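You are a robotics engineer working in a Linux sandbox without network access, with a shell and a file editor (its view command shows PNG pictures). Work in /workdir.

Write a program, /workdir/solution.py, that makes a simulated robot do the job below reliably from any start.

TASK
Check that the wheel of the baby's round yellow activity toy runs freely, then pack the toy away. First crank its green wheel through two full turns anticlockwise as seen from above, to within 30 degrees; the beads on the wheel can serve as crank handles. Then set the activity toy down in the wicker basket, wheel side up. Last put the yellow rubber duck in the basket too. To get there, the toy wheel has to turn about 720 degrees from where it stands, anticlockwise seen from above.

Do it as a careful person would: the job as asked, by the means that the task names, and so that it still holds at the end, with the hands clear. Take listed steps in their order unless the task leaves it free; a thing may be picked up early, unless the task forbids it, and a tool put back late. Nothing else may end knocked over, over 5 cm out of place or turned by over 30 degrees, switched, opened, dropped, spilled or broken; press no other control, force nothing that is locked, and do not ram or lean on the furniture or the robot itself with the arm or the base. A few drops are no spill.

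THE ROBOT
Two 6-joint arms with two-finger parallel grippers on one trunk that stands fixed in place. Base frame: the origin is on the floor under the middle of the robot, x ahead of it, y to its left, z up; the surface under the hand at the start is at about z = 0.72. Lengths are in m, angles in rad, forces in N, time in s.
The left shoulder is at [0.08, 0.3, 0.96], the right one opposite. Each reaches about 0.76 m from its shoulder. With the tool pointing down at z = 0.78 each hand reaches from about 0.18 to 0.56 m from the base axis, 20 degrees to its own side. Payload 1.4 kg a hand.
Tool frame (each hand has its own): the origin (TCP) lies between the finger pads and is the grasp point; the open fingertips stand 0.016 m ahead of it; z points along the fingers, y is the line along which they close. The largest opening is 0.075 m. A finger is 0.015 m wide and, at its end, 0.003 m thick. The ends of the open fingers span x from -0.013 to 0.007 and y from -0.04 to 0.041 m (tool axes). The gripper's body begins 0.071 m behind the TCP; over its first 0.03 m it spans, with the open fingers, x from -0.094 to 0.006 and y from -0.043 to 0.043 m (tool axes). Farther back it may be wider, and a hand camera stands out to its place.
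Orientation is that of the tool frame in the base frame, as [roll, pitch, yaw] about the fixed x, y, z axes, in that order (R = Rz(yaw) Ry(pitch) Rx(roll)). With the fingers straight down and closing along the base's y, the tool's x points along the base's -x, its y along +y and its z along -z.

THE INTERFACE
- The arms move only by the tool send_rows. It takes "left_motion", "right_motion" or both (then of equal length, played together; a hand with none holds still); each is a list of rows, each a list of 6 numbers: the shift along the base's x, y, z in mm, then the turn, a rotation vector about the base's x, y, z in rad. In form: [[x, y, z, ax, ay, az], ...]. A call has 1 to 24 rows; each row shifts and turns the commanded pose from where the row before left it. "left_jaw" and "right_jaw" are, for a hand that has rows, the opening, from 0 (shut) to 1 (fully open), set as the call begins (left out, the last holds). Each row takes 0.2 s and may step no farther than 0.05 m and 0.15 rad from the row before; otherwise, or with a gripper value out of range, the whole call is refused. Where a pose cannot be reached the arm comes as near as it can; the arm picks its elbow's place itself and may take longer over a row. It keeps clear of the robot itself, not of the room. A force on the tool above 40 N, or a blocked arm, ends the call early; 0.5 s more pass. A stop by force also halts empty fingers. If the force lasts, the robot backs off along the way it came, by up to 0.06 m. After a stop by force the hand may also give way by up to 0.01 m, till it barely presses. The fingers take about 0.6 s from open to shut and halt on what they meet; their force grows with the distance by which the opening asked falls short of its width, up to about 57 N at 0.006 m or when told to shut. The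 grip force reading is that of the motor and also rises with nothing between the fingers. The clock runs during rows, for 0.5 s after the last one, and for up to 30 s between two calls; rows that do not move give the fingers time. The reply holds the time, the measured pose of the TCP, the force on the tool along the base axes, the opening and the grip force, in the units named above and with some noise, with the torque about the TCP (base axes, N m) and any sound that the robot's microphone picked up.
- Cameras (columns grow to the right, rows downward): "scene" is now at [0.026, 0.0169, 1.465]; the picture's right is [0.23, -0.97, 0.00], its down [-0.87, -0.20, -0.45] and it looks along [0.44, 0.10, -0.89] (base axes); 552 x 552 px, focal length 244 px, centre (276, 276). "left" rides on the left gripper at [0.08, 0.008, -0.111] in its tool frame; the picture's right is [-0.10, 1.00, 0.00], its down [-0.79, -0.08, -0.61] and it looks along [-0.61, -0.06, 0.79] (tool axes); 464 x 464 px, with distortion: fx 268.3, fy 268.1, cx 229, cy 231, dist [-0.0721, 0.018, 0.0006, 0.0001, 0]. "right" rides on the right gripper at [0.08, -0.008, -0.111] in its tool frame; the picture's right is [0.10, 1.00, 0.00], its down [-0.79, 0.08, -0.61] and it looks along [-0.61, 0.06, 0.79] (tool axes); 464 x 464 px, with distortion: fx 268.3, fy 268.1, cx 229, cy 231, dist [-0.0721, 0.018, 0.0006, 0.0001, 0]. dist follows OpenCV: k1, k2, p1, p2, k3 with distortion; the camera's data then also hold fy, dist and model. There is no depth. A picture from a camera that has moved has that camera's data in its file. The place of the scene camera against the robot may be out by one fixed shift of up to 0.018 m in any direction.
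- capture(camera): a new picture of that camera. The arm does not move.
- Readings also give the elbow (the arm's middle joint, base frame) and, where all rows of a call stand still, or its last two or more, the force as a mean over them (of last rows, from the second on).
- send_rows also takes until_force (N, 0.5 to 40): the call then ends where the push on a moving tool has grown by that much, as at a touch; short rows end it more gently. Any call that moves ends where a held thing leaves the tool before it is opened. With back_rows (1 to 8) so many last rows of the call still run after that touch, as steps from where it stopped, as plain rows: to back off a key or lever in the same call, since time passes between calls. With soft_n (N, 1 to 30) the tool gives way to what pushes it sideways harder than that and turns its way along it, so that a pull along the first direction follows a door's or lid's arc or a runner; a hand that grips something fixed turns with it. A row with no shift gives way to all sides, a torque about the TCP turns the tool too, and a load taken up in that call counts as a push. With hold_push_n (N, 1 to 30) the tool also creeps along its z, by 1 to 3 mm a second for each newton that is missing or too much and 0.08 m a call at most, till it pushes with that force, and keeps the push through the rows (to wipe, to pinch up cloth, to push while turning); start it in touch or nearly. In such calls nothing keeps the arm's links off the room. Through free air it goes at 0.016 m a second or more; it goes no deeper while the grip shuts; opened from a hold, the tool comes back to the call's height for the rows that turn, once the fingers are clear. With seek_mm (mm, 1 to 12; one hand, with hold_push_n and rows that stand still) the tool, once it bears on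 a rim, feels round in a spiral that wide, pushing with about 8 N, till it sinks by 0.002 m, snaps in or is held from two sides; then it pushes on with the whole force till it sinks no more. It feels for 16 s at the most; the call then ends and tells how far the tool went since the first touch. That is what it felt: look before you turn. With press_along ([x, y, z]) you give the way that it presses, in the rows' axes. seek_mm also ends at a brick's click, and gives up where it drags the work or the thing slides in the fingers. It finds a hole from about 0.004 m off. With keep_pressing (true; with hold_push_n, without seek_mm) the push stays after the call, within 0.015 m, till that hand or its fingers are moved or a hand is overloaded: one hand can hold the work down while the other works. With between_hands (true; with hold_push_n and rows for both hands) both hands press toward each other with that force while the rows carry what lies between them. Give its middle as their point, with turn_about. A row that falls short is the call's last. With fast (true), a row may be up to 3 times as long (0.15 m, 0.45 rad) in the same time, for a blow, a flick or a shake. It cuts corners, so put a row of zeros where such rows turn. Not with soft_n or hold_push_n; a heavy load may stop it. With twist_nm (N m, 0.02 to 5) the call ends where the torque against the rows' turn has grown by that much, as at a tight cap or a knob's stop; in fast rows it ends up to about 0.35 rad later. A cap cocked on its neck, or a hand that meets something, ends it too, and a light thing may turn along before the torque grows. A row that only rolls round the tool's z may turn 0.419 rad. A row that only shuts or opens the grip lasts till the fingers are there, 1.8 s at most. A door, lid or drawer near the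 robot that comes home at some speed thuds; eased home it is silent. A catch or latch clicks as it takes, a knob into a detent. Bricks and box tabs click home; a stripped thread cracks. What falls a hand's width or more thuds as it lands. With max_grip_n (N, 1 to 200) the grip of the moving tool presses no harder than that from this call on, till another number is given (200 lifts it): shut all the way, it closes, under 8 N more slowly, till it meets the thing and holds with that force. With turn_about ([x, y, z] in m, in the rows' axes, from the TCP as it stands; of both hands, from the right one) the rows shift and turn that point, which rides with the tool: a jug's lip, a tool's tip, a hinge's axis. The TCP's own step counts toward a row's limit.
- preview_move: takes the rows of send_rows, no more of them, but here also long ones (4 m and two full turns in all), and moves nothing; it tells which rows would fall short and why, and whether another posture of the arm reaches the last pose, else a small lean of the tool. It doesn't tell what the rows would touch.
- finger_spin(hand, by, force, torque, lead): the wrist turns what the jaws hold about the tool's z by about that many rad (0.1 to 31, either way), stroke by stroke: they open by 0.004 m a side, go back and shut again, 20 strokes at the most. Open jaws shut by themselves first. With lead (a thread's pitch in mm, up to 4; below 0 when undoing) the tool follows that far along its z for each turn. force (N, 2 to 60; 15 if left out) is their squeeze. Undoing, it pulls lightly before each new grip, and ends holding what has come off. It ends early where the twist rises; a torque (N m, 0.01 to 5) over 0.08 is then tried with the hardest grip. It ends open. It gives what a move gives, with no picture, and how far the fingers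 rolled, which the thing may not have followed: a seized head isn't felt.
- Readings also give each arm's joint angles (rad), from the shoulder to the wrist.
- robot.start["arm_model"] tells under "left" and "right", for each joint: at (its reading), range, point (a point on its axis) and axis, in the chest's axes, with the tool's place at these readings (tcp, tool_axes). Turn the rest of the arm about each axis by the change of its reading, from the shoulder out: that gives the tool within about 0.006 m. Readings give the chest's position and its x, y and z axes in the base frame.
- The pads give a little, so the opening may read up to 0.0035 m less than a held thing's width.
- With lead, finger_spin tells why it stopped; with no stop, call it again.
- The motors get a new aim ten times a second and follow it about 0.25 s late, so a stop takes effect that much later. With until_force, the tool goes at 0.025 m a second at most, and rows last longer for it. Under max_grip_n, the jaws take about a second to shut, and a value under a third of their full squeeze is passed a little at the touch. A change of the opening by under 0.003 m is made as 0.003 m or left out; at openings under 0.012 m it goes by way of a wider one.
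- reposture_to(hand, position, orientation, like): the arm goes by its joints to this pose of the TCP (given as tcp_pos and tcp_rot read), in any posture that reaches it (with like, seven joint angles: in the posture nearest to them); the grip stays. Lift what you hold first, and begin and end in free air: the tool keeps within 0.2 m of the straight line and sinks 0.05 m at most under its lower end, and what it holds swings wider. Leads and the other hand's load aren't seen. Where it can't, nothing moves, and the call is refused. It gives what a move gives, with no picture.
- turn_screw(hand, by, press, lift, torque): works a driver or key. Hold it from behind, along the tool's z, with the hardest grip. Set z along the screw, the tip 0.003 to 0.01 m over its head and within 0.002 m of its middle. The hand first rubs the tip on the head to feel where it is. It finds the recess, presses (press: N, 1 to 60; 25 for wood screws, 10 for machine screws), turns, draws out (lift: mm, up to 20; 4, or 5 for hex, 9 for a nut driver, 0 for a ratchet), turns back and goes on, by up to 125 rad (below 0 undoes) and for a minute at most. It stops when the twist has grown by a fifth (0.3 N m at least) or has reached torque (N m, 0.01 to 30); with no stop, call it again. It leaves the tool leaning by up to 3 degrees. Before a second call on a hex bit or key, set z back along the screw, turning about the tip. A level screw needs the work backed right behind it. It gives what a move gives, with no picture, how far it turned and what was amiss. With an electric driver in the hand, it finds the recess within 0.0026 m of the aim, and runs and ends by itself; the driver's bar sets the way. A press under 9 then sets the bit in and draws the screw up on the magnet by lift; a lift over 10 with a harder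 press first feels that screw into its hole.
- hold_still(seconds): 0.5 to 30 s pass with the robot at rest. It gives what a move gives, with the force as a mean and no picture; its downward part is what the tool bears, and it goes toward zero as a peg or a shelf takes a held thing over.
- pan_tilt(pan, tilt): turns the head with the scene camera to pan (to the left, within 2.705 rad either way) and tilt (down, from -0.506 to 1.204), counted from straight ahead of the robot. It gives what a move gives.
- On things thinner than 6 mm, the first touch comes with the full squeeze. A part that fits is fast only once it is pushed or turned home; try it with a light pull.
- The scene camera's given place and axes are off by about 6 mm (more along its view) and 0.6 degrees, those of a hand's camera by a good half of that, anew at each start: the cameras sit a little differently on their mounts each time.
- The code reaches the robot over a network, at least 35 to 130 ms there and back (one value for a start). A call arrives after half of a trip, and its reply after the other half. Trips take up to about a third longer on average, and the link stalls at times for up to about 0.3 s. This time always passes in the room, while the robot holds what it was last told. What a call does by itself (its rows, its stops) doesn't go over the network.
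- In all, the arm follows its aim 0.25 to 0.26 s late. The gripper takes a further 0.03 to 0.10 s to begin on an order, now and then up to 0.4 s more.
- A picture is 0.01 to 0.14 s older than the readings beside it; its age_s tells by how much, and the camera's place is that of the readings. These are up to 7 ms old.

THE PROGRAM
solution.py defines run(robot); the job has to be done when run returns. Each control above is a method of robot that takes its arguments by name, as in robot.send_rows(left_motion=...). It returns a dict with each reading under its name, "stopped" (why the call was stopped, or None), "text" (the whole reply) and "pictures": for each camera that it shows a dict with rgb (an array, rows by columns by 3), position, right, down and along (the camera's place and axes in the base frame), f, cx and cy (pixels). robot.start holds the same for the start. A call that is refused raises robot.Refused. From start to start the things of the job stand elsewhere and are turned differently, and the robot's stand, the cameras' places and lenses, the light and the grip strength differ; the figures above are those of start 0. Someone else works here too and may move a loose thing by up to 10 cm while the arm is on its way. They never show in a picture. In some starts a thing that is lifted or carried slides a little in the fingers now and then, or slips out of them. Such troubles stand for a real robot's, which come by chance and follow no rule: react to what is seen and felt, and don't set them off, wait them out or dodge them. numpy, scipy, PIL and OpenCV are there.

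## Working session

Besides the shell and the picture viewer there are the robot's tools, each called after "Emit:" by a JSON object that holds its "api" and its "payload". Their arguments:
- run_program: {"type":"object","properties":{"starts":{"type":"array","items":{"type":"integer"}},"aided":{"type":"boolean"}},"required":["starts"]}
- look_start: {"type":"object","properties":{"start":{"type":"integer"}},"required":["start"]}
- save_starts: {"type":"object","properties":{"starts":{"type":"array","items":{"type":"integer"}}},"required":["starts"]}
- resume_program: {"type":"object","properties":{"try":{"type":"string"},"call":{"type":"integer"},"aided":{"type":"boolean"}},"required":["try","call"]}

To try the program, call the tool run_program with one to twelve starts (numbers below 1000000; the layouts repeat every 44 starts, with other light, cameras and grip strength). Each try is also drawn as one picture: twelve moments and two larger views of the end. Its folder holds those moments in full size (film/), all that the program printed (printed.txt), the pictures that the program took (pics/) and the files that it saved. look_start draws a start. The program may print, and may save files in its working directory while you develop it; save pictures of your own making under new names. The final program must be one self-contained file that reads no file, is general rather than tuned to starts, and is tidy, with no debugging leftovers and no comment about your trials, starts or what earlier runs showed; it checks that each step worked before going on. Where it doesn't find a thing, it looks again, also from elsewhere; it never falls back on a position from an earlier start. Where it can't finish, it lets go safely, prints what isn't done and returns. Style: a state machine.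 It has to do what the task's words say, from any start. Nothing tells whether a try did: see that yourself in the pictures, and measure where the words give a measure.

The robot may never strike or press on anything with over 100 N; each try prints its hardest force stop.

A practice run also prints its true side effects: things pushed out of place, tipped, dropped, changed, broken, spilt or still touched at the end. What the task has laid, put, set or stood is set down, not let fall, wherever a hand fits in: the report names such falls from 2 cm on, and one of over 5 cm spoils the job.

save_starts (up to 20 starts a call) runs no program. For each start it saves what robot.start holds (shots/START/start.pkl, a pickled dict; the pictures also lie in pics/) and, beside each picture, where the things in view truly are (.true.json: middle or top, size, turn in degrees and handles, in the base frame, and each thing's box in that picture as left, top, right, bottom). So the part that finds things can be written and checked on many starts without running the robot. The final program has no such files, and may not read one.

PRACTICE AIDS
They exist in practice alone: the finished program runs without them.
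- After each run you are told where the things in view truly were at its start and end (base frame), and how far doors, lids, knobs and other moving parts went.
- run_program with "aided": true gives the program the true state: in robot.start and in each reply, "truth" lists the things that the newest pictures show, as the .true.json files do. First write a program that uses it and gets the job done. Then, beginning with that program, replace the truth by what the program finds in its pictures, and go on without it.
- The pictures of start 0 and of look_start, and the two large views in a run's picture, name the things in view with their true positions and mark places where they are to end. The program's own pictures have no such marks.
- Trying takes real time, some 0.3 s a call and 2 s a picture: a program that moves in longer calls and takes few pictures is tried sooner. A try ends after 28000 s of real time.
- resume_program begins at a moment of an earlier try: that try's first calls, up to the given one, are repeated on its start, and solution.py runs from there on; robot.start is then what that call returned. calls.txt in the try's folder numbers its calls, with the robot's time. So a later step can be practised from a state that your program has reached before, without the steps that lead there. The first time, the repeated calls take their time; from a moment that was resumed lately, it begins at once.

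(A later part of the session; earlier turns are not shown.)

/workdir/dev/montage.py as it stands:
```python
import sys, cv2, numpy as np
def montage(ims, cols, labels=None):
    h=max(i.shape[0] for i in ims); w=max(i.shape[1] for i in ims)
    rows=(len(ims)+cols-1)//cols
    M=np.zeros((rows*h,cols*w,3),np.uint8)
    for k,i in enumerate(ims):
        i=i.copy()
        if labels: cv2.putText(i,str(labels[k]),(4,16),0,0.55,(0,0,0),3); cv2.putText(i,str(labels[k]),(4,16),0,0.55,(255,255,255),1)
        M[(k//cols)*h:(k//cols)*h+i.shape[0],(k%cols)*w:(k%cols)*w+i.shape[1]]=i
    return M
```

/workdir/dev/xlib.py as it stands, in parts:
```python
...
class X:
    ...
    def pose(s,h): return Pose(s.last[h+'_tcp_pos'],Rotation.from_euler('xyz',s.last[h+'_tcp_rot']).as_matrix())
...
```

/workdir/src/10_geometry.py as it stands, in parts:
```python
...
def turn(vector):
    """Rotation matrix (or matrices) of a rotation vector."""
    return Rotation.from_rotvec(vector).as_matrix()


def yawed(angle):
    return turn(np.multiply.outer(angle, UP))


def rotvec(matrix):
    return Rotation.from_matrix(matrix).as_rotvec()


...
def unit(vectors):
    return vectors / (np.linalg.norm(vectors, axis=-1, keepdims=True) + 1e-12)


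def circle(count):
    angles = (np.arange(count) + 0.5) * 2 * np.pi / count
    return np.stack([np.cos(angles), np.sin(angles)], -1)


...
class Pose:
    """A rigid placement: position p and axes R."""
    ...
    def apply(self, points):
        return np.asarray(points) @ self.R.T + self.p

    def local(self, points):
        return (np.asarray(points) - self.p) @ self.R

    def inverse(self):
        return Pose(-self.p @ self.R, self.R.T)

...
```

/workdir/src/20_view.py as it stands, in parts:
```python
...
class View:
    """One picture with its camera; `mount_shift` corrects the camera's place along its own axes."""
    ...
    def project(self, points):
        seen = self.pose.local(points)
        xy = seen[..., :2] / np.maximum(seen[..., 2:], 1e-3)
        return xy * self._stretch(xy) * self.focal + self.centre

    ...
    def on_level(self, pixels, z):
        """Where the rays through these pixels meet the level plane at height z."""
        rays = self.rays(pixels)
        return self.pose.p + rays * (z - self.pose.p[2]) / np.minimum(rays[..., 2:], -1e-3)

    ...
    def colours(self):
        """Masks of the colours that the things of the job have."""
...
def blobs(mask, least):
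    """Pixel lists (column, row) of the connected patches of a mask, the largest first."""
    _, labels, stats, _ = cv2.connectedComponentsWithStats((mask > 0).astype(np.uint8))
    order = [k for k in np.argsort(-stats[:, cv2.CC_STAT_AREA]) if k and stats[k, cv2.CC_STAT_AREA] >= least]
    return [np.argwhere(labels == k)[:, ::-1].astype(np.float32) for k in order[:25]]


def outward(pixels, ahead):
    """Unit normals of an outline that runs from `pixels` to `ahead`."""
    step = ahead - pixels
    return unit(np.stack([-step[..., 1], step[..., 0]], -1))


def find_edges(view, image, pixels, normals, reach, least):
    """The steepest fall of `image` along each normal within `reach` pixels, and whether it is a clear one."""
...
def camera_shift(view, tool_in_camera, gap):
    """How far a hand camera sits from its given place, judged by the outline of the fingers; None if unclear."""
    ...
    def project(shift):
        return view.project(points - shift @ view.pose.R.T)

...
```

View /workdir/view/m2.png

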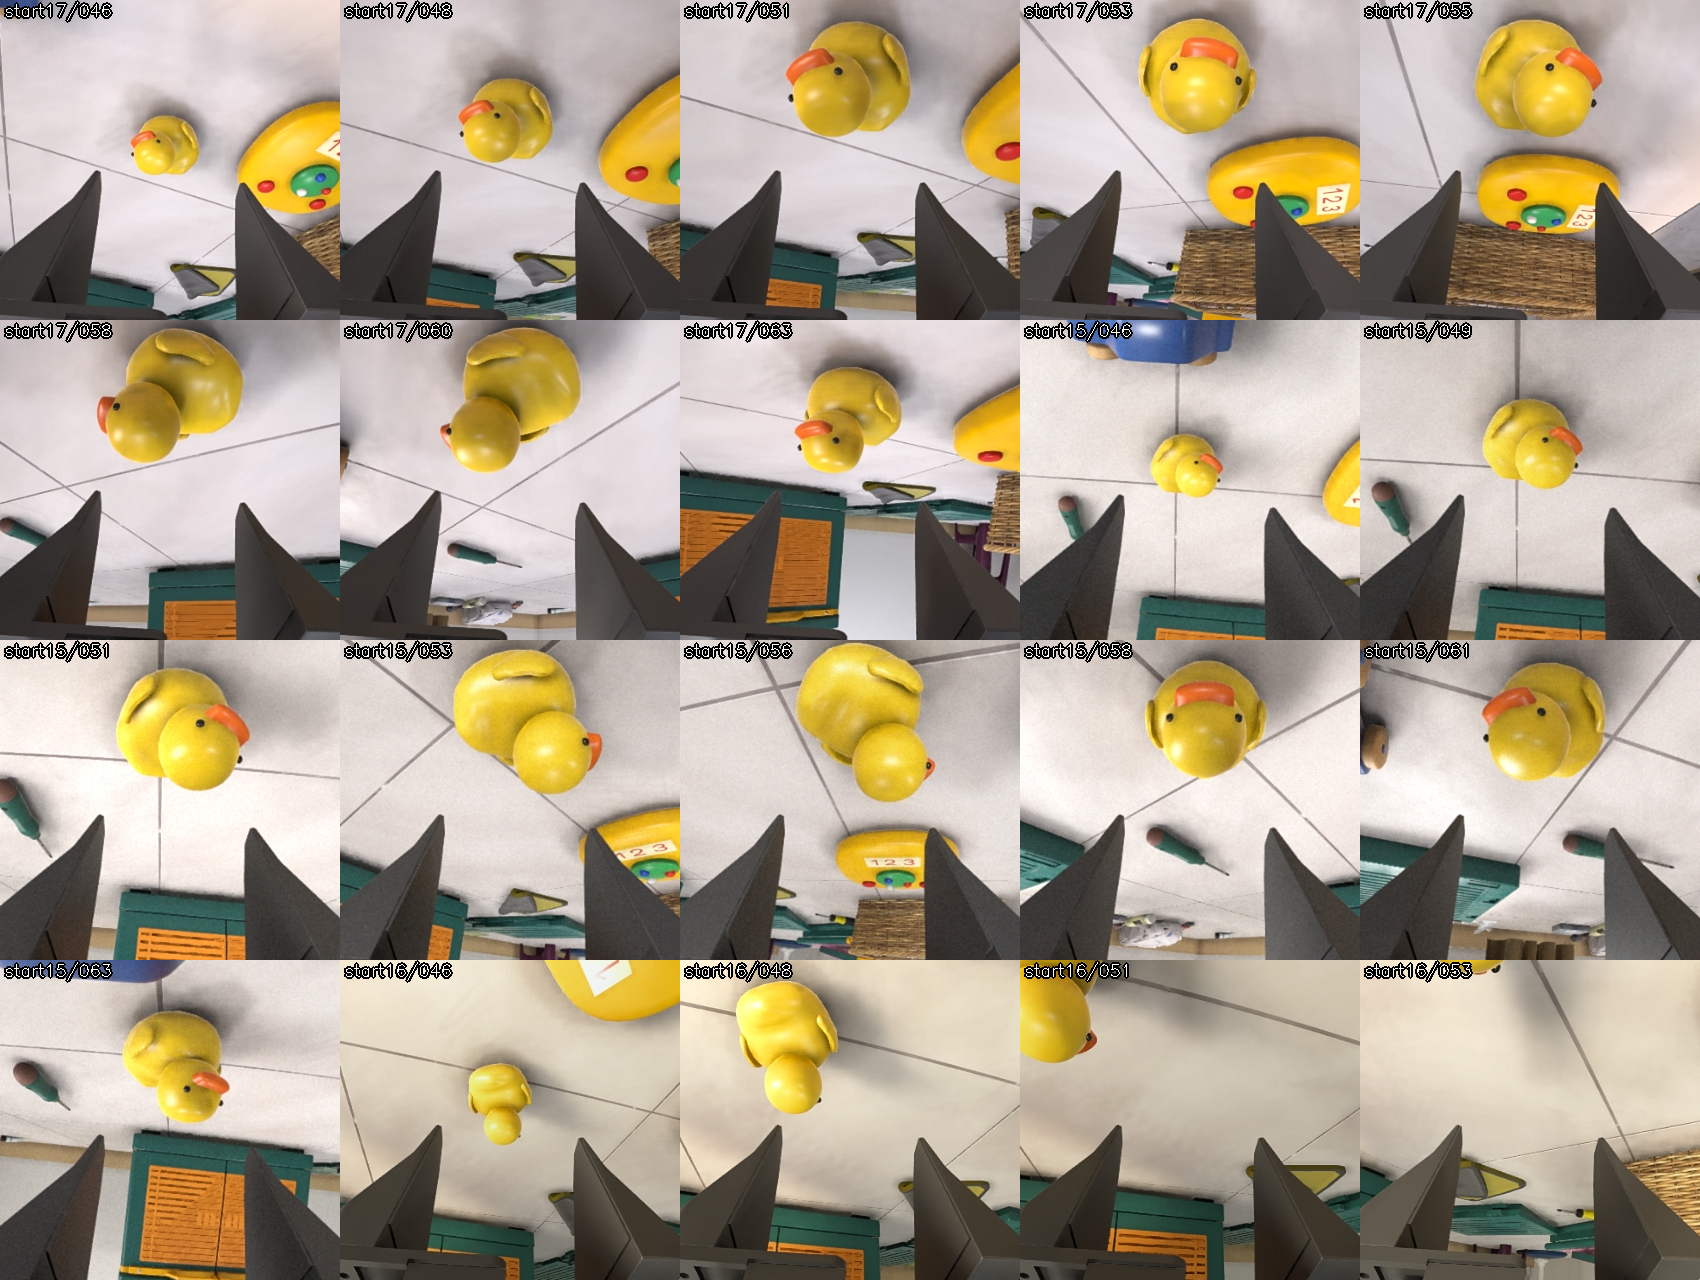

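```bash
cd /workdir; cat > dev/load.py <<'E'
import sys,pickle,time,json,glob,os; sys.path.insert(0,'/workdir/dev')
for f in sorted(glob.glob('/workdir/src/*.py')): exec(compile(open(f).read(),f,'exec'))
from montage import montage
np.set_printoptions(precision=4,suppress=True,linewidth=170)
def rpose(r,h): return Pose(r[h+'_tcp_pos'],Rotation.from_euler('xyz',r[h+'_tcp_rot']).as_matrix())
def truth(i):
    return {t['name']:t for c in ['scene','left','right'] for t in json.load(open(f'/workdir/shots/{i}/pics/000_{c}.true.json'))['things'] if 'top' not in t}
def dots(view,pts,z=2,col=(255,0,255),im=None):
    if im is None: im=cv2.resize(np.clip(view.rgb[...,::-1],0,255).astype(np.uint8),None,fx=z,fy=z,interpolation=cv2.INTER_CUBIC)
    for p in pts:
        if abs(p).max()<5000: cv2.circle(im,tuple(int(v) for v in (p+.5)*z),1 if z<3 else 2,col,-1)
    return im
E
cat > dev/duckba.py <<'E'
exec(open('/workdir/dev/load.py').read())
from scipy.optimize import least_squares
import scipy.sparse as sp
V=[]
def add(pic,st,t,gap=.075):
    tic=View(st['pictures']['right']).given.inverse()*rpose(st,'right'); sh=camera_shift(View(pic),tic,gap)
    v=View(pic,sh if sh is not None else np.zeros(3)); P=Pose([*t['centre'][:2],.72],yawed(np.radians(t['yaw'])))
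    m=cv2.morphologyEx(np.maximum(v.colours['yellow'],v.colours['red']),cv2.MORPH_CLOSE,np.ones((5,5))); c=v.project(P.apply([0,0,.032]))
    b=min(blobs(m,300),key=lambda b:np.linalg.norm(b.mean(0)-c)); P.p+=v.on_level(b.mean(0),.752)-P.apply([0,0,.032])
    V.append([v,P,P.R.copy()])
for s in (17,15):
    log=pickle.load(open(f'runs/004_start{s}/log.pkl','rb'))
    for tag,k,r in [l for l in log if 'right' in l[2].get('pictures',{})][-9:]: add(r['pictures']['right'],log[0][2],truth(s)['rubber duck'])
for s in (0,2,6,7,10,12):
    d=pickle.load(open(f'shots/{s}/start.pkl','rb')); add(d['pictures']['right'],d,truth(s)['rubber duck'])
log=pickle.load(open(f'runs/004_start16/log.pkl','rb')); add([l for l in log if 'right' in l[2].get('pictures',{})][-9][2]['pictures']['right'],log[0][2],truth(16)['rubber duck'])
# head, body, rump, wing, beak: centre, radii
D=np.array([[.014,0,.055,.02,.02,.02],[-.002,0,.023,.037,.031,.023],[-.022,0,.028,.021,.026,.02],[-.002,.028,.028,.018,.006,.011],[.033,0,.051,.010,.012,.005]])
def full(D): return np.r_[D,D[3:4]*[1,-1,1,1,1,1]]
def outl(D,eye,n=36):
    o=[];keep=[]
    for k,e in enumerate(D):
        s=(eye-e[:3])/e[3:]; d=np.linalg.norm(s); u=unit(np.cross([0.02,1,0.01],s)); w=np.cross(s/d,u)
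        o.append(e[:3]+e[3:]*(s/d**2+np.sqrt(1-1/d**2)*circle(n)@[u,w]))
    o=np.array(o); keep=np.ones(o.shape[:2],bool)
    for k,e in enumerate(D):
        s=(eye-e[:3])/e[3:]; r=unit((o-eye)/e[3:]); m=np.linalg.norm(np.cross(s,r),axis=-1); hid=m<1.0; hid[k]=False; keep&=~hid
    return o,keep
for it,reach in enumerate((8,6,4,3,3)):
    Es=[]
    for v,P,_ in V:
        o,keep=outl(full(D),P.local(v.pose.p)); uv=v.project(P.apply(o)); N=outward(np.roll(uv,1,1),np.roll(uv,-1,1))
        e,ok=find_edges(v,v.rgb@np.float32([.7,.3,-1]),uv[keep],N[keep],reach,30); k2=keep.copy(); k2[keep]=ok; Es.append((e[ok],N[k2],k2))
    free=np.ones_like(D,bool); free[[0,1,2,4],1]=False; nf=free.sum()
    def f(x):
        Q=D.copy(); Q[free]+=x[:nf]; y=x[nf:].reshape(-1,6); o=[]
        for (v,P,R0),yy,(e,N,k) in zip(V,y,Es):
            P2=P*Pose(yy[:3],turn(yy[3:])); uv=v.project(P2.apply(outl(full(Q),P2.local(v.pose.p))[0][k]))
            o.append(np.r_[((uv-e)*N).sum(1),rotvec(P2.R@R0.T)/.03,(P2.p[2]-.72)/.006])
        o.append(np.r_[np.array([Q[0,2]+Q[0,5]-.075,Q[4,0]+Q[4,3]-.043,Q[2,0]-Q[2,3]+.043,Q[3,1]+Q[3,4]-.034])*8000,(Q[1,2]-Q[1,5])*500,x[:nf]*300])
        return np.concatenate(o)
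    cnt=[len(e[0])+4 for e in Es]; J=np.zeros((sum(cnt)+5+nf,nf+6*len(V)),int); J[:,:nf]=1
    for k in range(len(V)): J[sum(cnt[:k]):sum(cnt[:k+1]),nf+6*k:nf+6*k+6]=1
    s=least_squares(f,np.zeros(J.shape[1]),loss='soft_l1',f_scale=1,x_scale='jac',jac_sparsity=J,max_nfev=15)
    D[free]+=s.x[:nf]
    for v,y in zip(V,s.x[nf:].reshape(-1,6)): v[1]=v[1]*Pose(y[:3],turn(y[3:]))
    print(np.median(abs(s.fun)))
print(D.round(4).tolist()); print(np.array([v[1].p for v in V]))
ims=[]
for v,P,_ in V:
    o,keep=outl(full(D),P.local(v.pose.p)); uv=v.project(P.apply(o[keep])); c=(uv.mean(0)*2).astype(int).clip(160,768); ims.append(dots(v,uv)[c[1]-160:c[1]+160,c[0]-160:c[0]+160])
cv2.imwrite('view/m0.png',montage(ims,5))
E
time python3 dev/duckba.py
```

```text
0.5018715423779048
0.36760476269919184
0.34661799109061353
0.3241905750043529
0.3224393170661514
[[0.0161, 0.0, 0.0542, 0.0214, 0.0215, 0.0208], [-0.0045, 0.0, 0.0194, 0.0356, 0.0341, 0.0231], [-0.0236, 0.0, 0.0235, 0.0193, 0.0284, 0.0173], [-0.0004, 0.0325, 0.0251, 0.0139, 0.0031, 0.0104], [0.0354, 0.0, 0.0517, 0.0076, 0.0148, 0.0046]]
[[ 0.4456 -0.1665  0.7183]
 [ 0.4475 -0.1677  0.7188]
 [ 0.4489 -0.1681  0.7193]
 [ 0.4501 -0.1687  0.7208]
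 [ 0.4518 -0.167   0.7209]
 [ 0.4478 -0.1646  0.718 ]
 [ 0.4472 -0.1647  0.7188]
 [ 0.4487 -0.1677  0.7143]
 [ 0.4477 -0.1678  0.7196]
 [ 0.4846 -0.3378  0.7209]
 [ 0.4861 -0.3366  0.7206]
 [ 0.4873 -0.3354  0.7201]
 [ 0.4864 -0.337   0.7202]
 [ 0.4851 -0.3379  0.7206]
 [ 0.4899 -0.333   0.7214]
 [ 0.4914 -0.3345  0.7215]
 [ 0.4811 -0.3316  0.7203]
 [ 0.4861 -0.3369  0.7205]
 [ 0.5748 -0.2687  0.723 ]
 [ 0.6074 -0.2389  0.7114]
 [ 0.5871 -0.2717  0.7207]
 [ 0.5836 -0.2665  0.7276]
 [ 0.6609 -0.253   0.7309]
 [ 0.5993 -0.312   0.6928]
 [ 0.5568 -0.2206  0.716 ]]
real	0m49.556s
user	0m48.086s
sys	0m0.773s
```

View /workdir/view/m0.png

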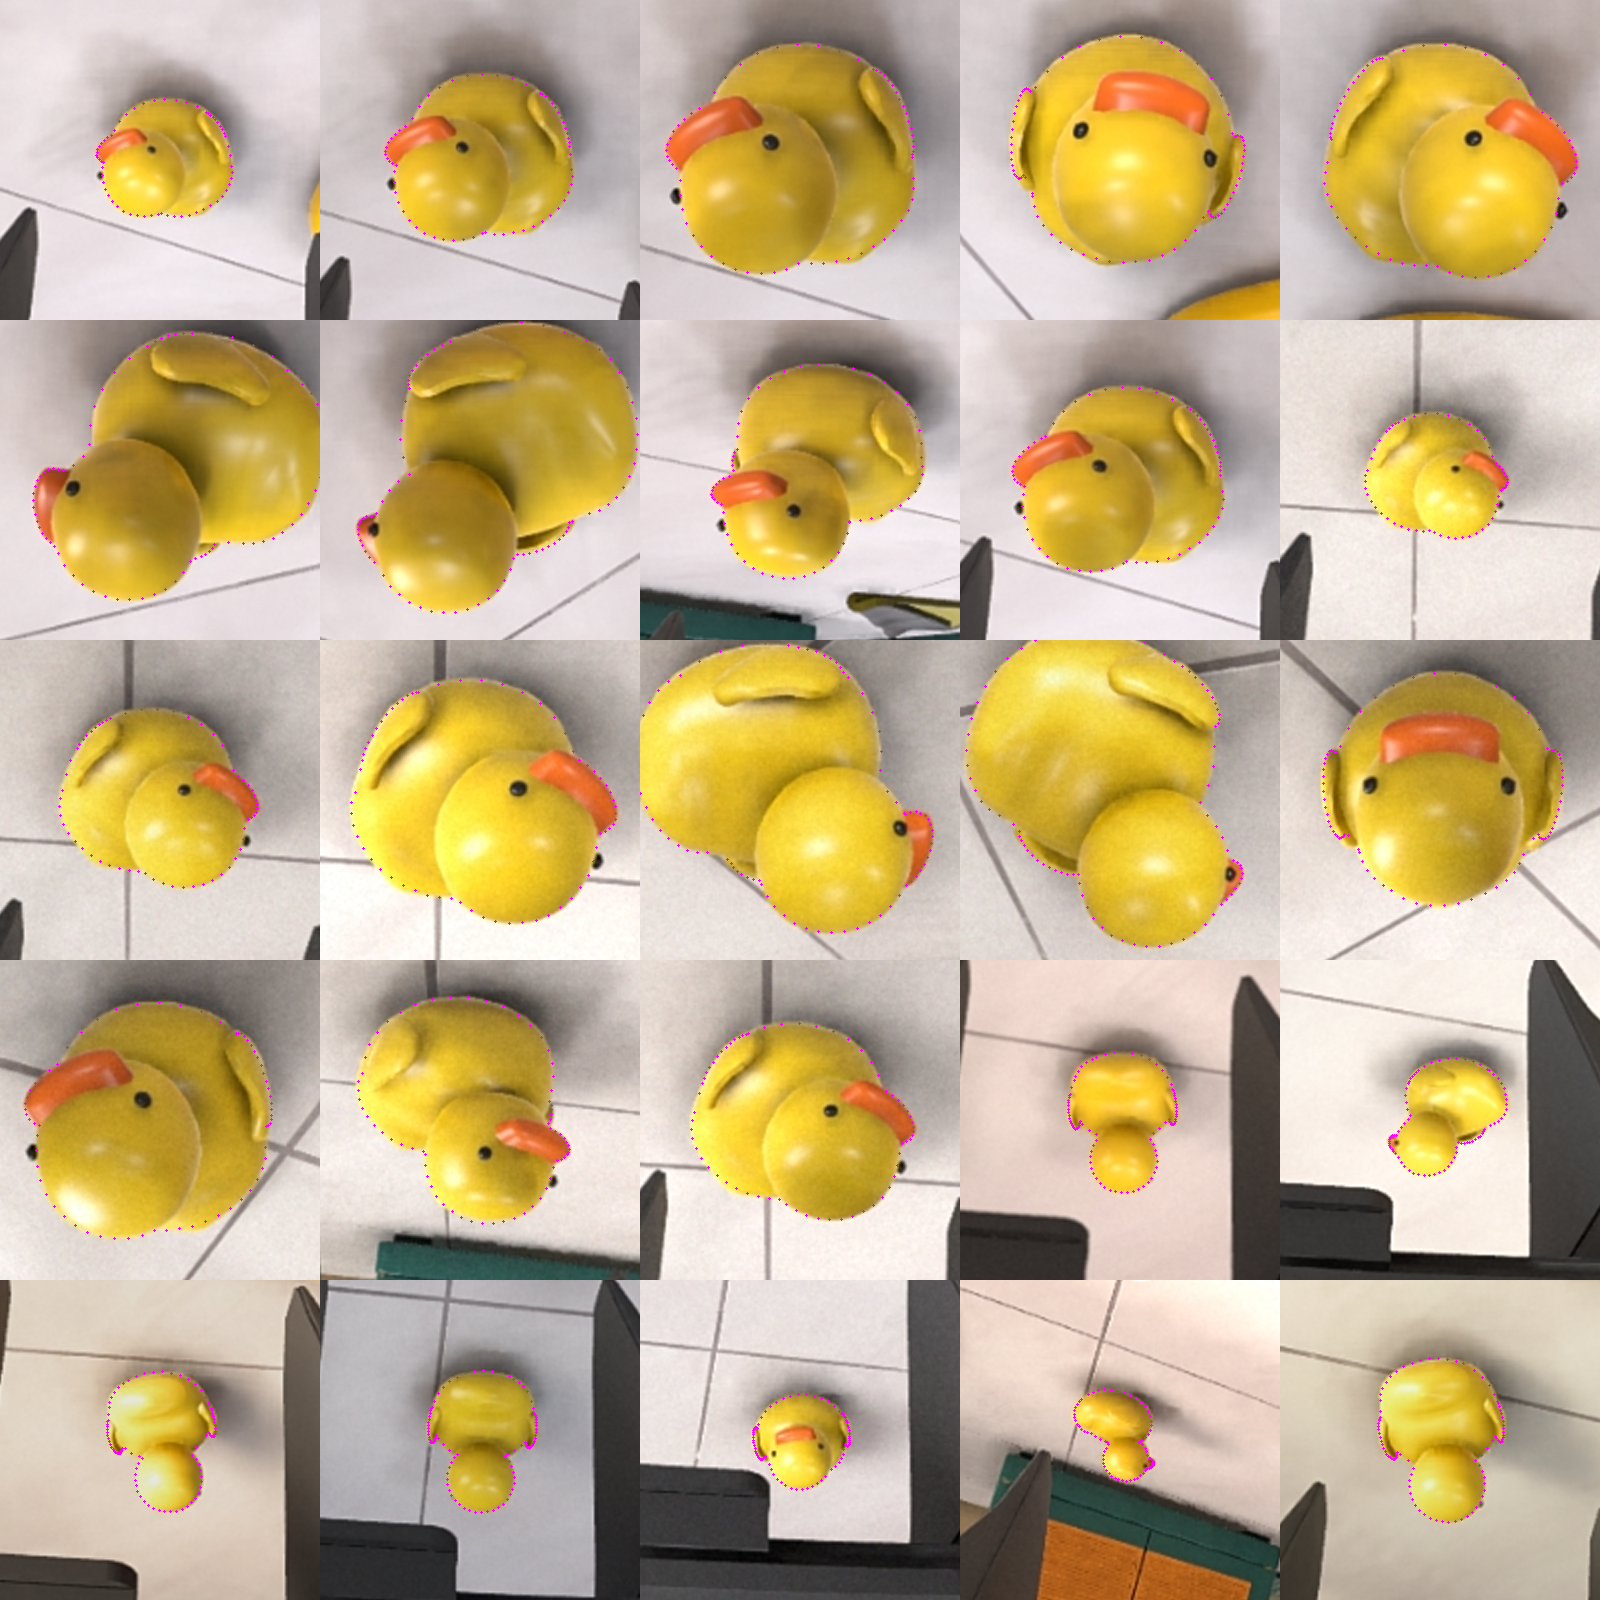

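```bash
cd /workdir && ls -la . src dev runs shots | head -120 && cat src/00_head.py src/10_geometry.py src/20_view.py
```

```text
.:
total 60
drwxr-xr-x  9 agent agent  4096 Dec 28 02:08 .
drwxr-xr-x 22 root  root   4096 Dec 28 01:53 ..
drwxr-xr-x  2 agent agent  4096 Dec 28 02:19 dev
drwxr-xr-x  2 agent agent  4096 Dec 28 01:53 pics
drwxr-xr-x  7 agent agent  4096 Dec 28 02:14 runs
drwxr-xr-x 22 agent agent  4096 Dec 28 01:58 shots
-rw-r--r--  1 agent agent 21853 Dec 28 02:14 solution.py
drwxr-xr-x  2 agent agent  4096 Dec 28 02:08 src
drwxr-xr-x  3 agent agent  4096 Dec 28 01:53 start0
drwxr-xr-x  2 agent agent  4096 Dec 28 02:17 view

dev:
total 88
drwxr-xr-x 2 agent agent 4096 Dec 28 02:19 .
drwxr-xr-x 9 agent agent 4096 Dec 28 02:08 ..
-rw-r--r-- 1 agent agent  552 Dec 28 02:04 M.pkl
-rw-r--r-- 1 agent agent 2603 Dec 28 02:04 ba.py
-rw-r--r-- 1 agent agent 3540 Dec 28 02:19 duckba.py
-rw-r--r-- 1 agent agent  640 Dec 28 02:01 e1.py
-rw-r--r-- 1 agent agent 4974 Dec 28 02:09 e2.py
-rw-r--r-- 1 agent agent 1875 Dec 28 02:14 e3.py
-rw-r--r-- 1 agent agent 1818 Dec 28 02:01 explib.py
-rw-r--r-- 1 agent agent  529 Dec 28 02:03 keys.py
-rw-r--r-- 1 agent agent 1134 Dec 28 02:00 kin.py
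-rw-r--r-- 1 agent agent  830 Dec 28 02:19 load.py
-rw-r--r-- 1 agent agent  487 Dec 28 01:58 montage.py
-rw-r--r-- 1 agent agent  930 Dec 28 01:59 ranges.py
-rw-r--r-- 1 agent agent  548 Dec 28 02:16 sheet.py
-rw-r--r-- 1 agent agent 1612 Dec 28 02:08 t_toy.py
-rw-r--r-- 1 agent agent 1684 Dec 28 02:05 tips.py
-rw-r--r-- 1 agent agent 2891 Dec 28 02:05 tips2.py
-rw-r--r-- 1 agent agent 4635 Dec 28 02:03 toyfit0.py
-rw-r--r-- 1 agent agent 2749 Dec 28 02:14 xlib.py

runs:
total 28
drwxr-xr-x 7 agent agent 4096 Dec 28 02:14 .
drwxr-xr-x 9 agent agent 4096 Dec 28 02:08 ..
drwxr-xr-x 4 agent agent 4096 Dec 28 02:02 002_start6
drwxr-xr-x 4 agent agent 4096 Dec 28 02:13 003_start6
drwxr-xr-x 4 agent agent 4096 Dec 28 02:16 004_start15
drwxr-xr-x 4 agent agent 4096 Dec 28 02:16 004_start16
drwxr-xr-x 4 agent agent 4096 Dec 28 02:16 004_start17

shots:
total 88
drwxr-xr-x 22 agent agent 4096 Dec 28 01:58 .
drwxr-xr-x  9 agent agent 4096 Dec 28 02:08 ..
drwxr-xr-x  3 agent agent 4096 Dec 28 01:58 0
drwxr-xr-x  3 agent agent 4096 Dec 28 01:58 1
drwxr-xr-x  3 agent agent 4096 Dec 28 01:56 10
drwxr-xr-x  3 agent agent 4096 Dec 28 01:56 11
drwxr-xr-x  3 agent agent 4096 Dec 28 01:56 12
drwxr-xr-x  3 agent agent 4096 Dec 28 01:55 13
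drwxr-xr-x  3 agent agent 4096 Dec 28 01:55 14
drwxr-xr-x  3 agent agent 4096 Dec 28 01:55 15
drwxr-xr-x  3 agent agent 4096 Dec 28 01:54 16
drwxr-xr-x  3 agent agent 4096 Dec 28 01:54 17
drwxr-xr-x  3 agent agent 4096 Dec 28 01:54 18
drwxr-xr-x  3 agent agent 4096 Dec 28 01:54 19
drwxr-xr-x  3 agent agent 4096 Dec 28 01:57 2
drwxr-xr-x  3 agent agent 4096 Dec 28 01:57 3
drwxr-xr-x  3 agent agent 4096 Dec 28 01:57 4
drwxr-xr-x  3 agent agent 4096 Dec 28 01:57 5
drwxr-xr-x  3 agent agent 4096 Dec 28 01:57 6
drwxr-xr-x  3 agent agent 4096 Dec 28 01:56 7
drwxr-xr-x  3 agent agent 4096 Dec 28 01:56 8
drwxr-xr-x  3 agent agent 4096 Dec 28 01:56 9

src:
total 32
drwxr-xr-x 2 agent agent 4096 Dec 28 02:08 .
drwxr-xr-x 9 agent agent 4096 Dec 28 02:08 ..
-rw-r--r-- 1 agent agent 1138 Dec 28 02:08 00_head.py
-rw-r--r-- 1 agent agent 1942 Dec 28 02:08 10_geometry.py
-rw-r--r-- 1 agent agent 7064 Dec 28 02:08 20_view.py
-rw-r--r-- 1 agent agent 7085 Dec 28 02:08 30_toy.py
"""Crank the activity toy's wheel twice round, then pack the toy and the rubber duck into the basket."""
from dataclasses import dataclass
from functools import cached_property

import cv2
import numpy as np
from scipy.ndimage import map_coordinates
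from scipy.spatial.transform import Rotation

UP = np.array([0.0, 0.0, 1.0])
TABLE_Z = 0.72

# The toy, in its own frame: the origin is on its underside, below the wheel's axle.
TOY_TOP = 0.033
TOY_RADIUS = 0.094
WHEEL_CENTRE = np.array([0.0, 0.0, 0.0378])
WHEEL_RADIUS = 0.028
BEAD_CIRCLE, BEAD_Z = 0.0171, 0.0456
KEYS = np.array([[-0.045, -0.036, 0.0339], [0.045, -0.036, 0.0339]])
KEY_RADIUS = 0.0105
LABEL = np.array([[-0.035, 0.037, 0.0335], [0.035, 0.037, 0.0335], [0.035, 0.067, 0.0335], [-0.035, 0.067, 0.0335]])

# A finger as its hand's camera sees it: tool x, y beyond the pad's face, tool z.
FINGER_OUTLINE = np.array([[-0.0308, 0, -0.019], [-0.0068, 0, 0.0142], [0.0055, 0, 0.0157],
                           [0.005, 0.0035, 0.0183], [0.007, 0.0058, -0.005], [0.008, 0.0095, -0.022]])


@dataclass
class Sighting:
    pose: "Pose"
    quality: float
    dial: float = 0.0


# ---------------------------------------------------------------- geometry

def turn(vector):
    """Rotation matrix (or matrices) of a rotation vector."""
    return Rotation.from_rotvec(vector).as_matrix()


def yawed(angle):
    return turn(np.multiply.outer(angle, UP))


def rotvec(matrix):
    return Rotation.from_matrix(matrix).as_rotvec()


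def wrap(angle):
    return (angle + np.pi) % (2 * np.pi) - np.pi


def unit(vectors):
    return vectors / (np.linalg.norm(vectors, axis=-1, keepdims=True) + 1e-12)


def circle(count):
    angles = (np.arange(count) + 0.5) * 2 * np.pi / count
    return np.stack([np.cos(angles), np.sin(angles)], -1)


def tool_axes(yaw, tilt):
    """Fingers down, leaning by `tilt` toward the bearing `yaw`, with the jaws level."""
    return yawed(yaw) @ turn(np.multiply.outer(tilt, [0.0, -1.0, 0.0])) @ np.diag([-1.0, 1.0, -1.0])


class Pose:
    """A rigid placement: position p and axes R."""

    def __init__(self, p, R=np.eye(3)):
        self.p, self.R = np.array(p, float), np.array(R, float)

    def __mul__(self, other):
        return Pose(self.apply(other.p), self.R @ other.R)

    def apply(self, points):
        return np.asarray(points) @ self.R.T + self.p

    def local(self, points):
        return (np.asarray(points) - self.p) @ self.R

    def inverse(self):
        return Pose(-self.p @ self.R, self.R.T)

    def shifted(self, shift):
        return Pose(self.p + shift, self.R)

    def turned(self, vector, about):
        R = turn(vector)
        return Pose(about + R @ (self.p - about), R @ self.R)

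    def toward(self, other, share):
        R = turn(share * rotvec(other.R @ self.R.T)) @ self.R
        return Pose(self.p + share * (other.p - self.p), R)

    @property
    def yaw(self):
        return np.arctan2(self.R[1, 0] - self.R[0, 1], self.R[0, 0] + self.R[1, 1])

    @property
    def lean(self):
        return np.arccos(np.clip(self.R[2, 2], -1, 1))


# ---------------------------------------------------------------- pictures

class View:
    """One picture with its camera; `mount_shift` corrects the camera's place along its own axes."""

    def __init__(self, picture, mount_shift=np.zeros(3)):
        self.rgb = np.asarray(picture["rgb"], np.float32)
        axes = np.array([picture["right"], picture["down"], picture["along"]], float).T
        self.given = Pose(picture["position"], turn(rotvec(axes)))
        self.pose = self.given * Pose(mount_shift)
        self.focal = np.array([picture["f"], picture.get("fy", picture["f"])])
        self.centre = np.array([picture["cx"], picture["cy"]])
        self.radial = np.asarray(picture.get("dist", [0.0, 0.0]), float)[:2]

    def _stretch(self, xy):
        square = np.minimum((xy * xy).sum(-1, keepdims=True), 2.5)
        return 1 + self.radial[0] * square + self.radial[1] * square ** 2

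    def project(self, points):
        seen = self.pose.local(points)
        xy = seen[..., :2] / np.maximum(seen[..., 2:], 1e-3)
        return xy * self._stretch(xy) * self.focal + self.centre

    def rays(self, pixels):
        xy = bent = (np.asarray(pixels, float) - self.centre) / self.focal
        for _ in range(5):
            xy = bent / self._stretch(xy)
        return unit(np.concatenate([xy, np.ones_like(xy[..., :1])], -1)) @ self.pose.R.T

    def on_level(self, pixels, z):
        """Where the rays through these pixels meet the level plane at height z."""
        rays = self.rays(pixels)
        return self.pose.p + rays * (z - self.pose.p[2]) / np.minimum(rays[..., 2:], -1e-3)

    def holds(self, pixels, border=1):
        return ((pixels >= border) & (pixels <= np.array(self.rgb.shape[1::-1]) - 1 - border)).all(-1)

    @cached_property
    def balanced(self):
        """The picture with the colour cast of the pale surfaces taken out."""
        rgb = cv2.GaussianBlur(self.rgb, (0, 0), 0.6)
        high, low = rgb.max(-1), rgb.min(-1)
        pale = (high > 110) & (high < 250) & (low > 0.72 * high)
        if pale.sum() < 0.04 * pale.size:
            return rgb
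        cast = np.median(rgb[pale] / rgb[pale].mean(-1, keepdims=True), 0)
        return (rgb / cast).astype(np.float32)

    @cached_property
    def colours(self):
        """Masks of the colours that the things of the job have."""
        hue, sat, val = cv2.split(cv2.cvtColor(self.balanced / 255, cv2.COLOR_RGB2HSV))
        masks = {
            "yellow": (hue > 40) & (hue < 72) & (sat > 0.35) & (val > 0.4) & (sat + val > 1.3),
            "green": (hue > 95) & (hue < 162) & (sat > 0.3) & (val > 0.15),
            "red": ((hue < 16) | (hue > 335)) & (sat > 0.45) & (val > 0.25),
            "blue": (hue > 195) & (hue < 255) & (sat > 0.4) & (val > 0.18),
            "pale": (sat < 0.33) & (val > 0.42),
        }
        return {name: mask.astype(np.float32) for name, mask in masks.items()}


def sample(image, pixels):
    """Bilinear values of an image at pixel positions of any shape; 0 outside."""
    where = [pixels[..., 1], pixels[..., 0]]
    if image.ndim == 2:
        return map_coordinates(image, where, order=1)
    return np.stack([map_coordinates(image[..., k], where, order=1) for k in range(3)], -1)


def blobs(mask, least):
    """Pixel lists (column, row) of the connected patches of a mask, the largest first."""
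    _, labels, stats, _ = cv2.connectedComponentsWithStats((mask > 0).astype(np.uint8))
    order = [k for k in np.argsort(-stats[:, cv2.CC_STAT_AREA]) if k and stats[k, cv2.CC_STAT_AREA] >= least]
    return [np.argwhere(labels == k)[:, ::-1].astype(np.float32) for k in order[:25]]


def outward(pixels, ahead):
    """Unit normals of an outline that runs from `pixels` to `ahead`."""
    step = ahead - pixels
    return unit(np.stack([-step[..., 1], step[..., 0]], -1))


def find_edges(view, image, pixels, normals, reach, least):
    """The steepest fall of `image` along each normal within `reach` pixels, and whether it is a clear one."""
    steps = np.arange(-reach - 1.5, reach + 1.51, 0.25)
    line = pixels[:, None] + normals[:, None] * steps[:, None]
    values = sample(image, line)
    fall = (values[:, :-12] - values[:, 12:]) * (view.holds(line[:, :-12]) & view.holds(line[:, 12:]))
    steps = steps[6:-6]
    peak, at = fall.max(1), steps[fall.argmax(1)]
    weight = np.clip(fall - 0.6 * peak[:, None], 0, None) * (abs(steps - at[:, None]) < 2)
    offset = weight @ steps / (weight.sum(1) + 1e-9)
    return pixels + normals * offset[:, None], (peak > least) & (abs(at) < reach)


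def fit_edges(project, edges, normals, spread, tolerance, start=None):
    """Parameters that put project(parameters) on the edges; robust, and held near 0 by their `spread`."""
    spread = np.asarray(spread, float)
    x = np.zeros(len(spread)) if start is None else start / spread

    def misses(scaled):
        return ((project(scaled * spread) - edges) * normals).sum(-1)

    for _ in range(2):
        miss = misses(x)
        slope = np.stack([(misses(x + 1e-3 * e) - miss) / 1e-3 for e in np.eye(len(x))], 1)
        step = np.zeros(len(x))
        for width in (4 * tolerance, 2 * tolerance, tolerance, tolerance):
            weight = 1 / (1 + ((miss + slope @ step) / width) ** 2) ** 2 / tolerance ** 2
            normal = slope.T @ (slope * weight[:, None]) + np.eye(len(x))
            step = -np.linalg.solve(normal, slope.T @ (weight * miss) + x)
        x = x + step
    return x * spread, misses(x), np.sqrt(np.diag(np.linalg.inv(normal))) * spread


def camera_shift(view, tool_in_camera, gap):
    """How far a hand camera sits from its given place, judged by the outline of the fingers; None if unclear."""
    points, ahead = [], []
    for (a, b), count in zip(zip(FINGER_OUTLINE, FINGER_OUTLINE[1:]), (10, 4, 2, 7, 6)):
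        row = a + np.outer((np.arange(count) + 0.5) / count, b - a) + [0, gap / 2, 0]
        points += [row, row * [1, -1, 1]]
        ahead += [row - 1e-3 * (b - a), (row + 1e-3 * (b - a)) * [1, -1, 1]]
    tool = view.pose * tool_in_camera
    points, ahead = tool.apply(np.concatenate(points)), tool.apply(np.concatenate(ahead))

    def project(shift):
        return view.project(points - shift @ view.pose.R.T)

    normals = outward(view.project(points), view.project(ahead))
    light = cv2.GaussianBlur(view.rgb[..., :2].mean(-1), (0, 0), 0.7)
    grid = np.stack(np.meshgrid(np.arange(-9, 10), np.arange(-9, 10), np.arange(-9, 10) * 1.8), -1)
    grid = grid.reshape(-1, 1, 3) * 1e-3
    pixels, shade = project(grid), np.log(light + 20)
    contrast = np.clip(sample(shade, pixels + 2 * normals) - sample(shade, pixels - 2 * normals), -0.5, 0.5)
    shift = grid[contrast.mean(1).argmax(), 0]
    for reach in (3, 2):
        edges, clear = find_edges(view, -light, project(shift), normals, reach, 20)
        if clear.mean() < 0.7:
            return None
        shift, miss, _ = fit_edges(lambda s: project(s)[clear], edges[clear], normals[clear], [0.02] * 3, 0.7, shift)
    return shift if (abs(miss) < 0.8).sum() > 0.7 * len(points) else None
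```

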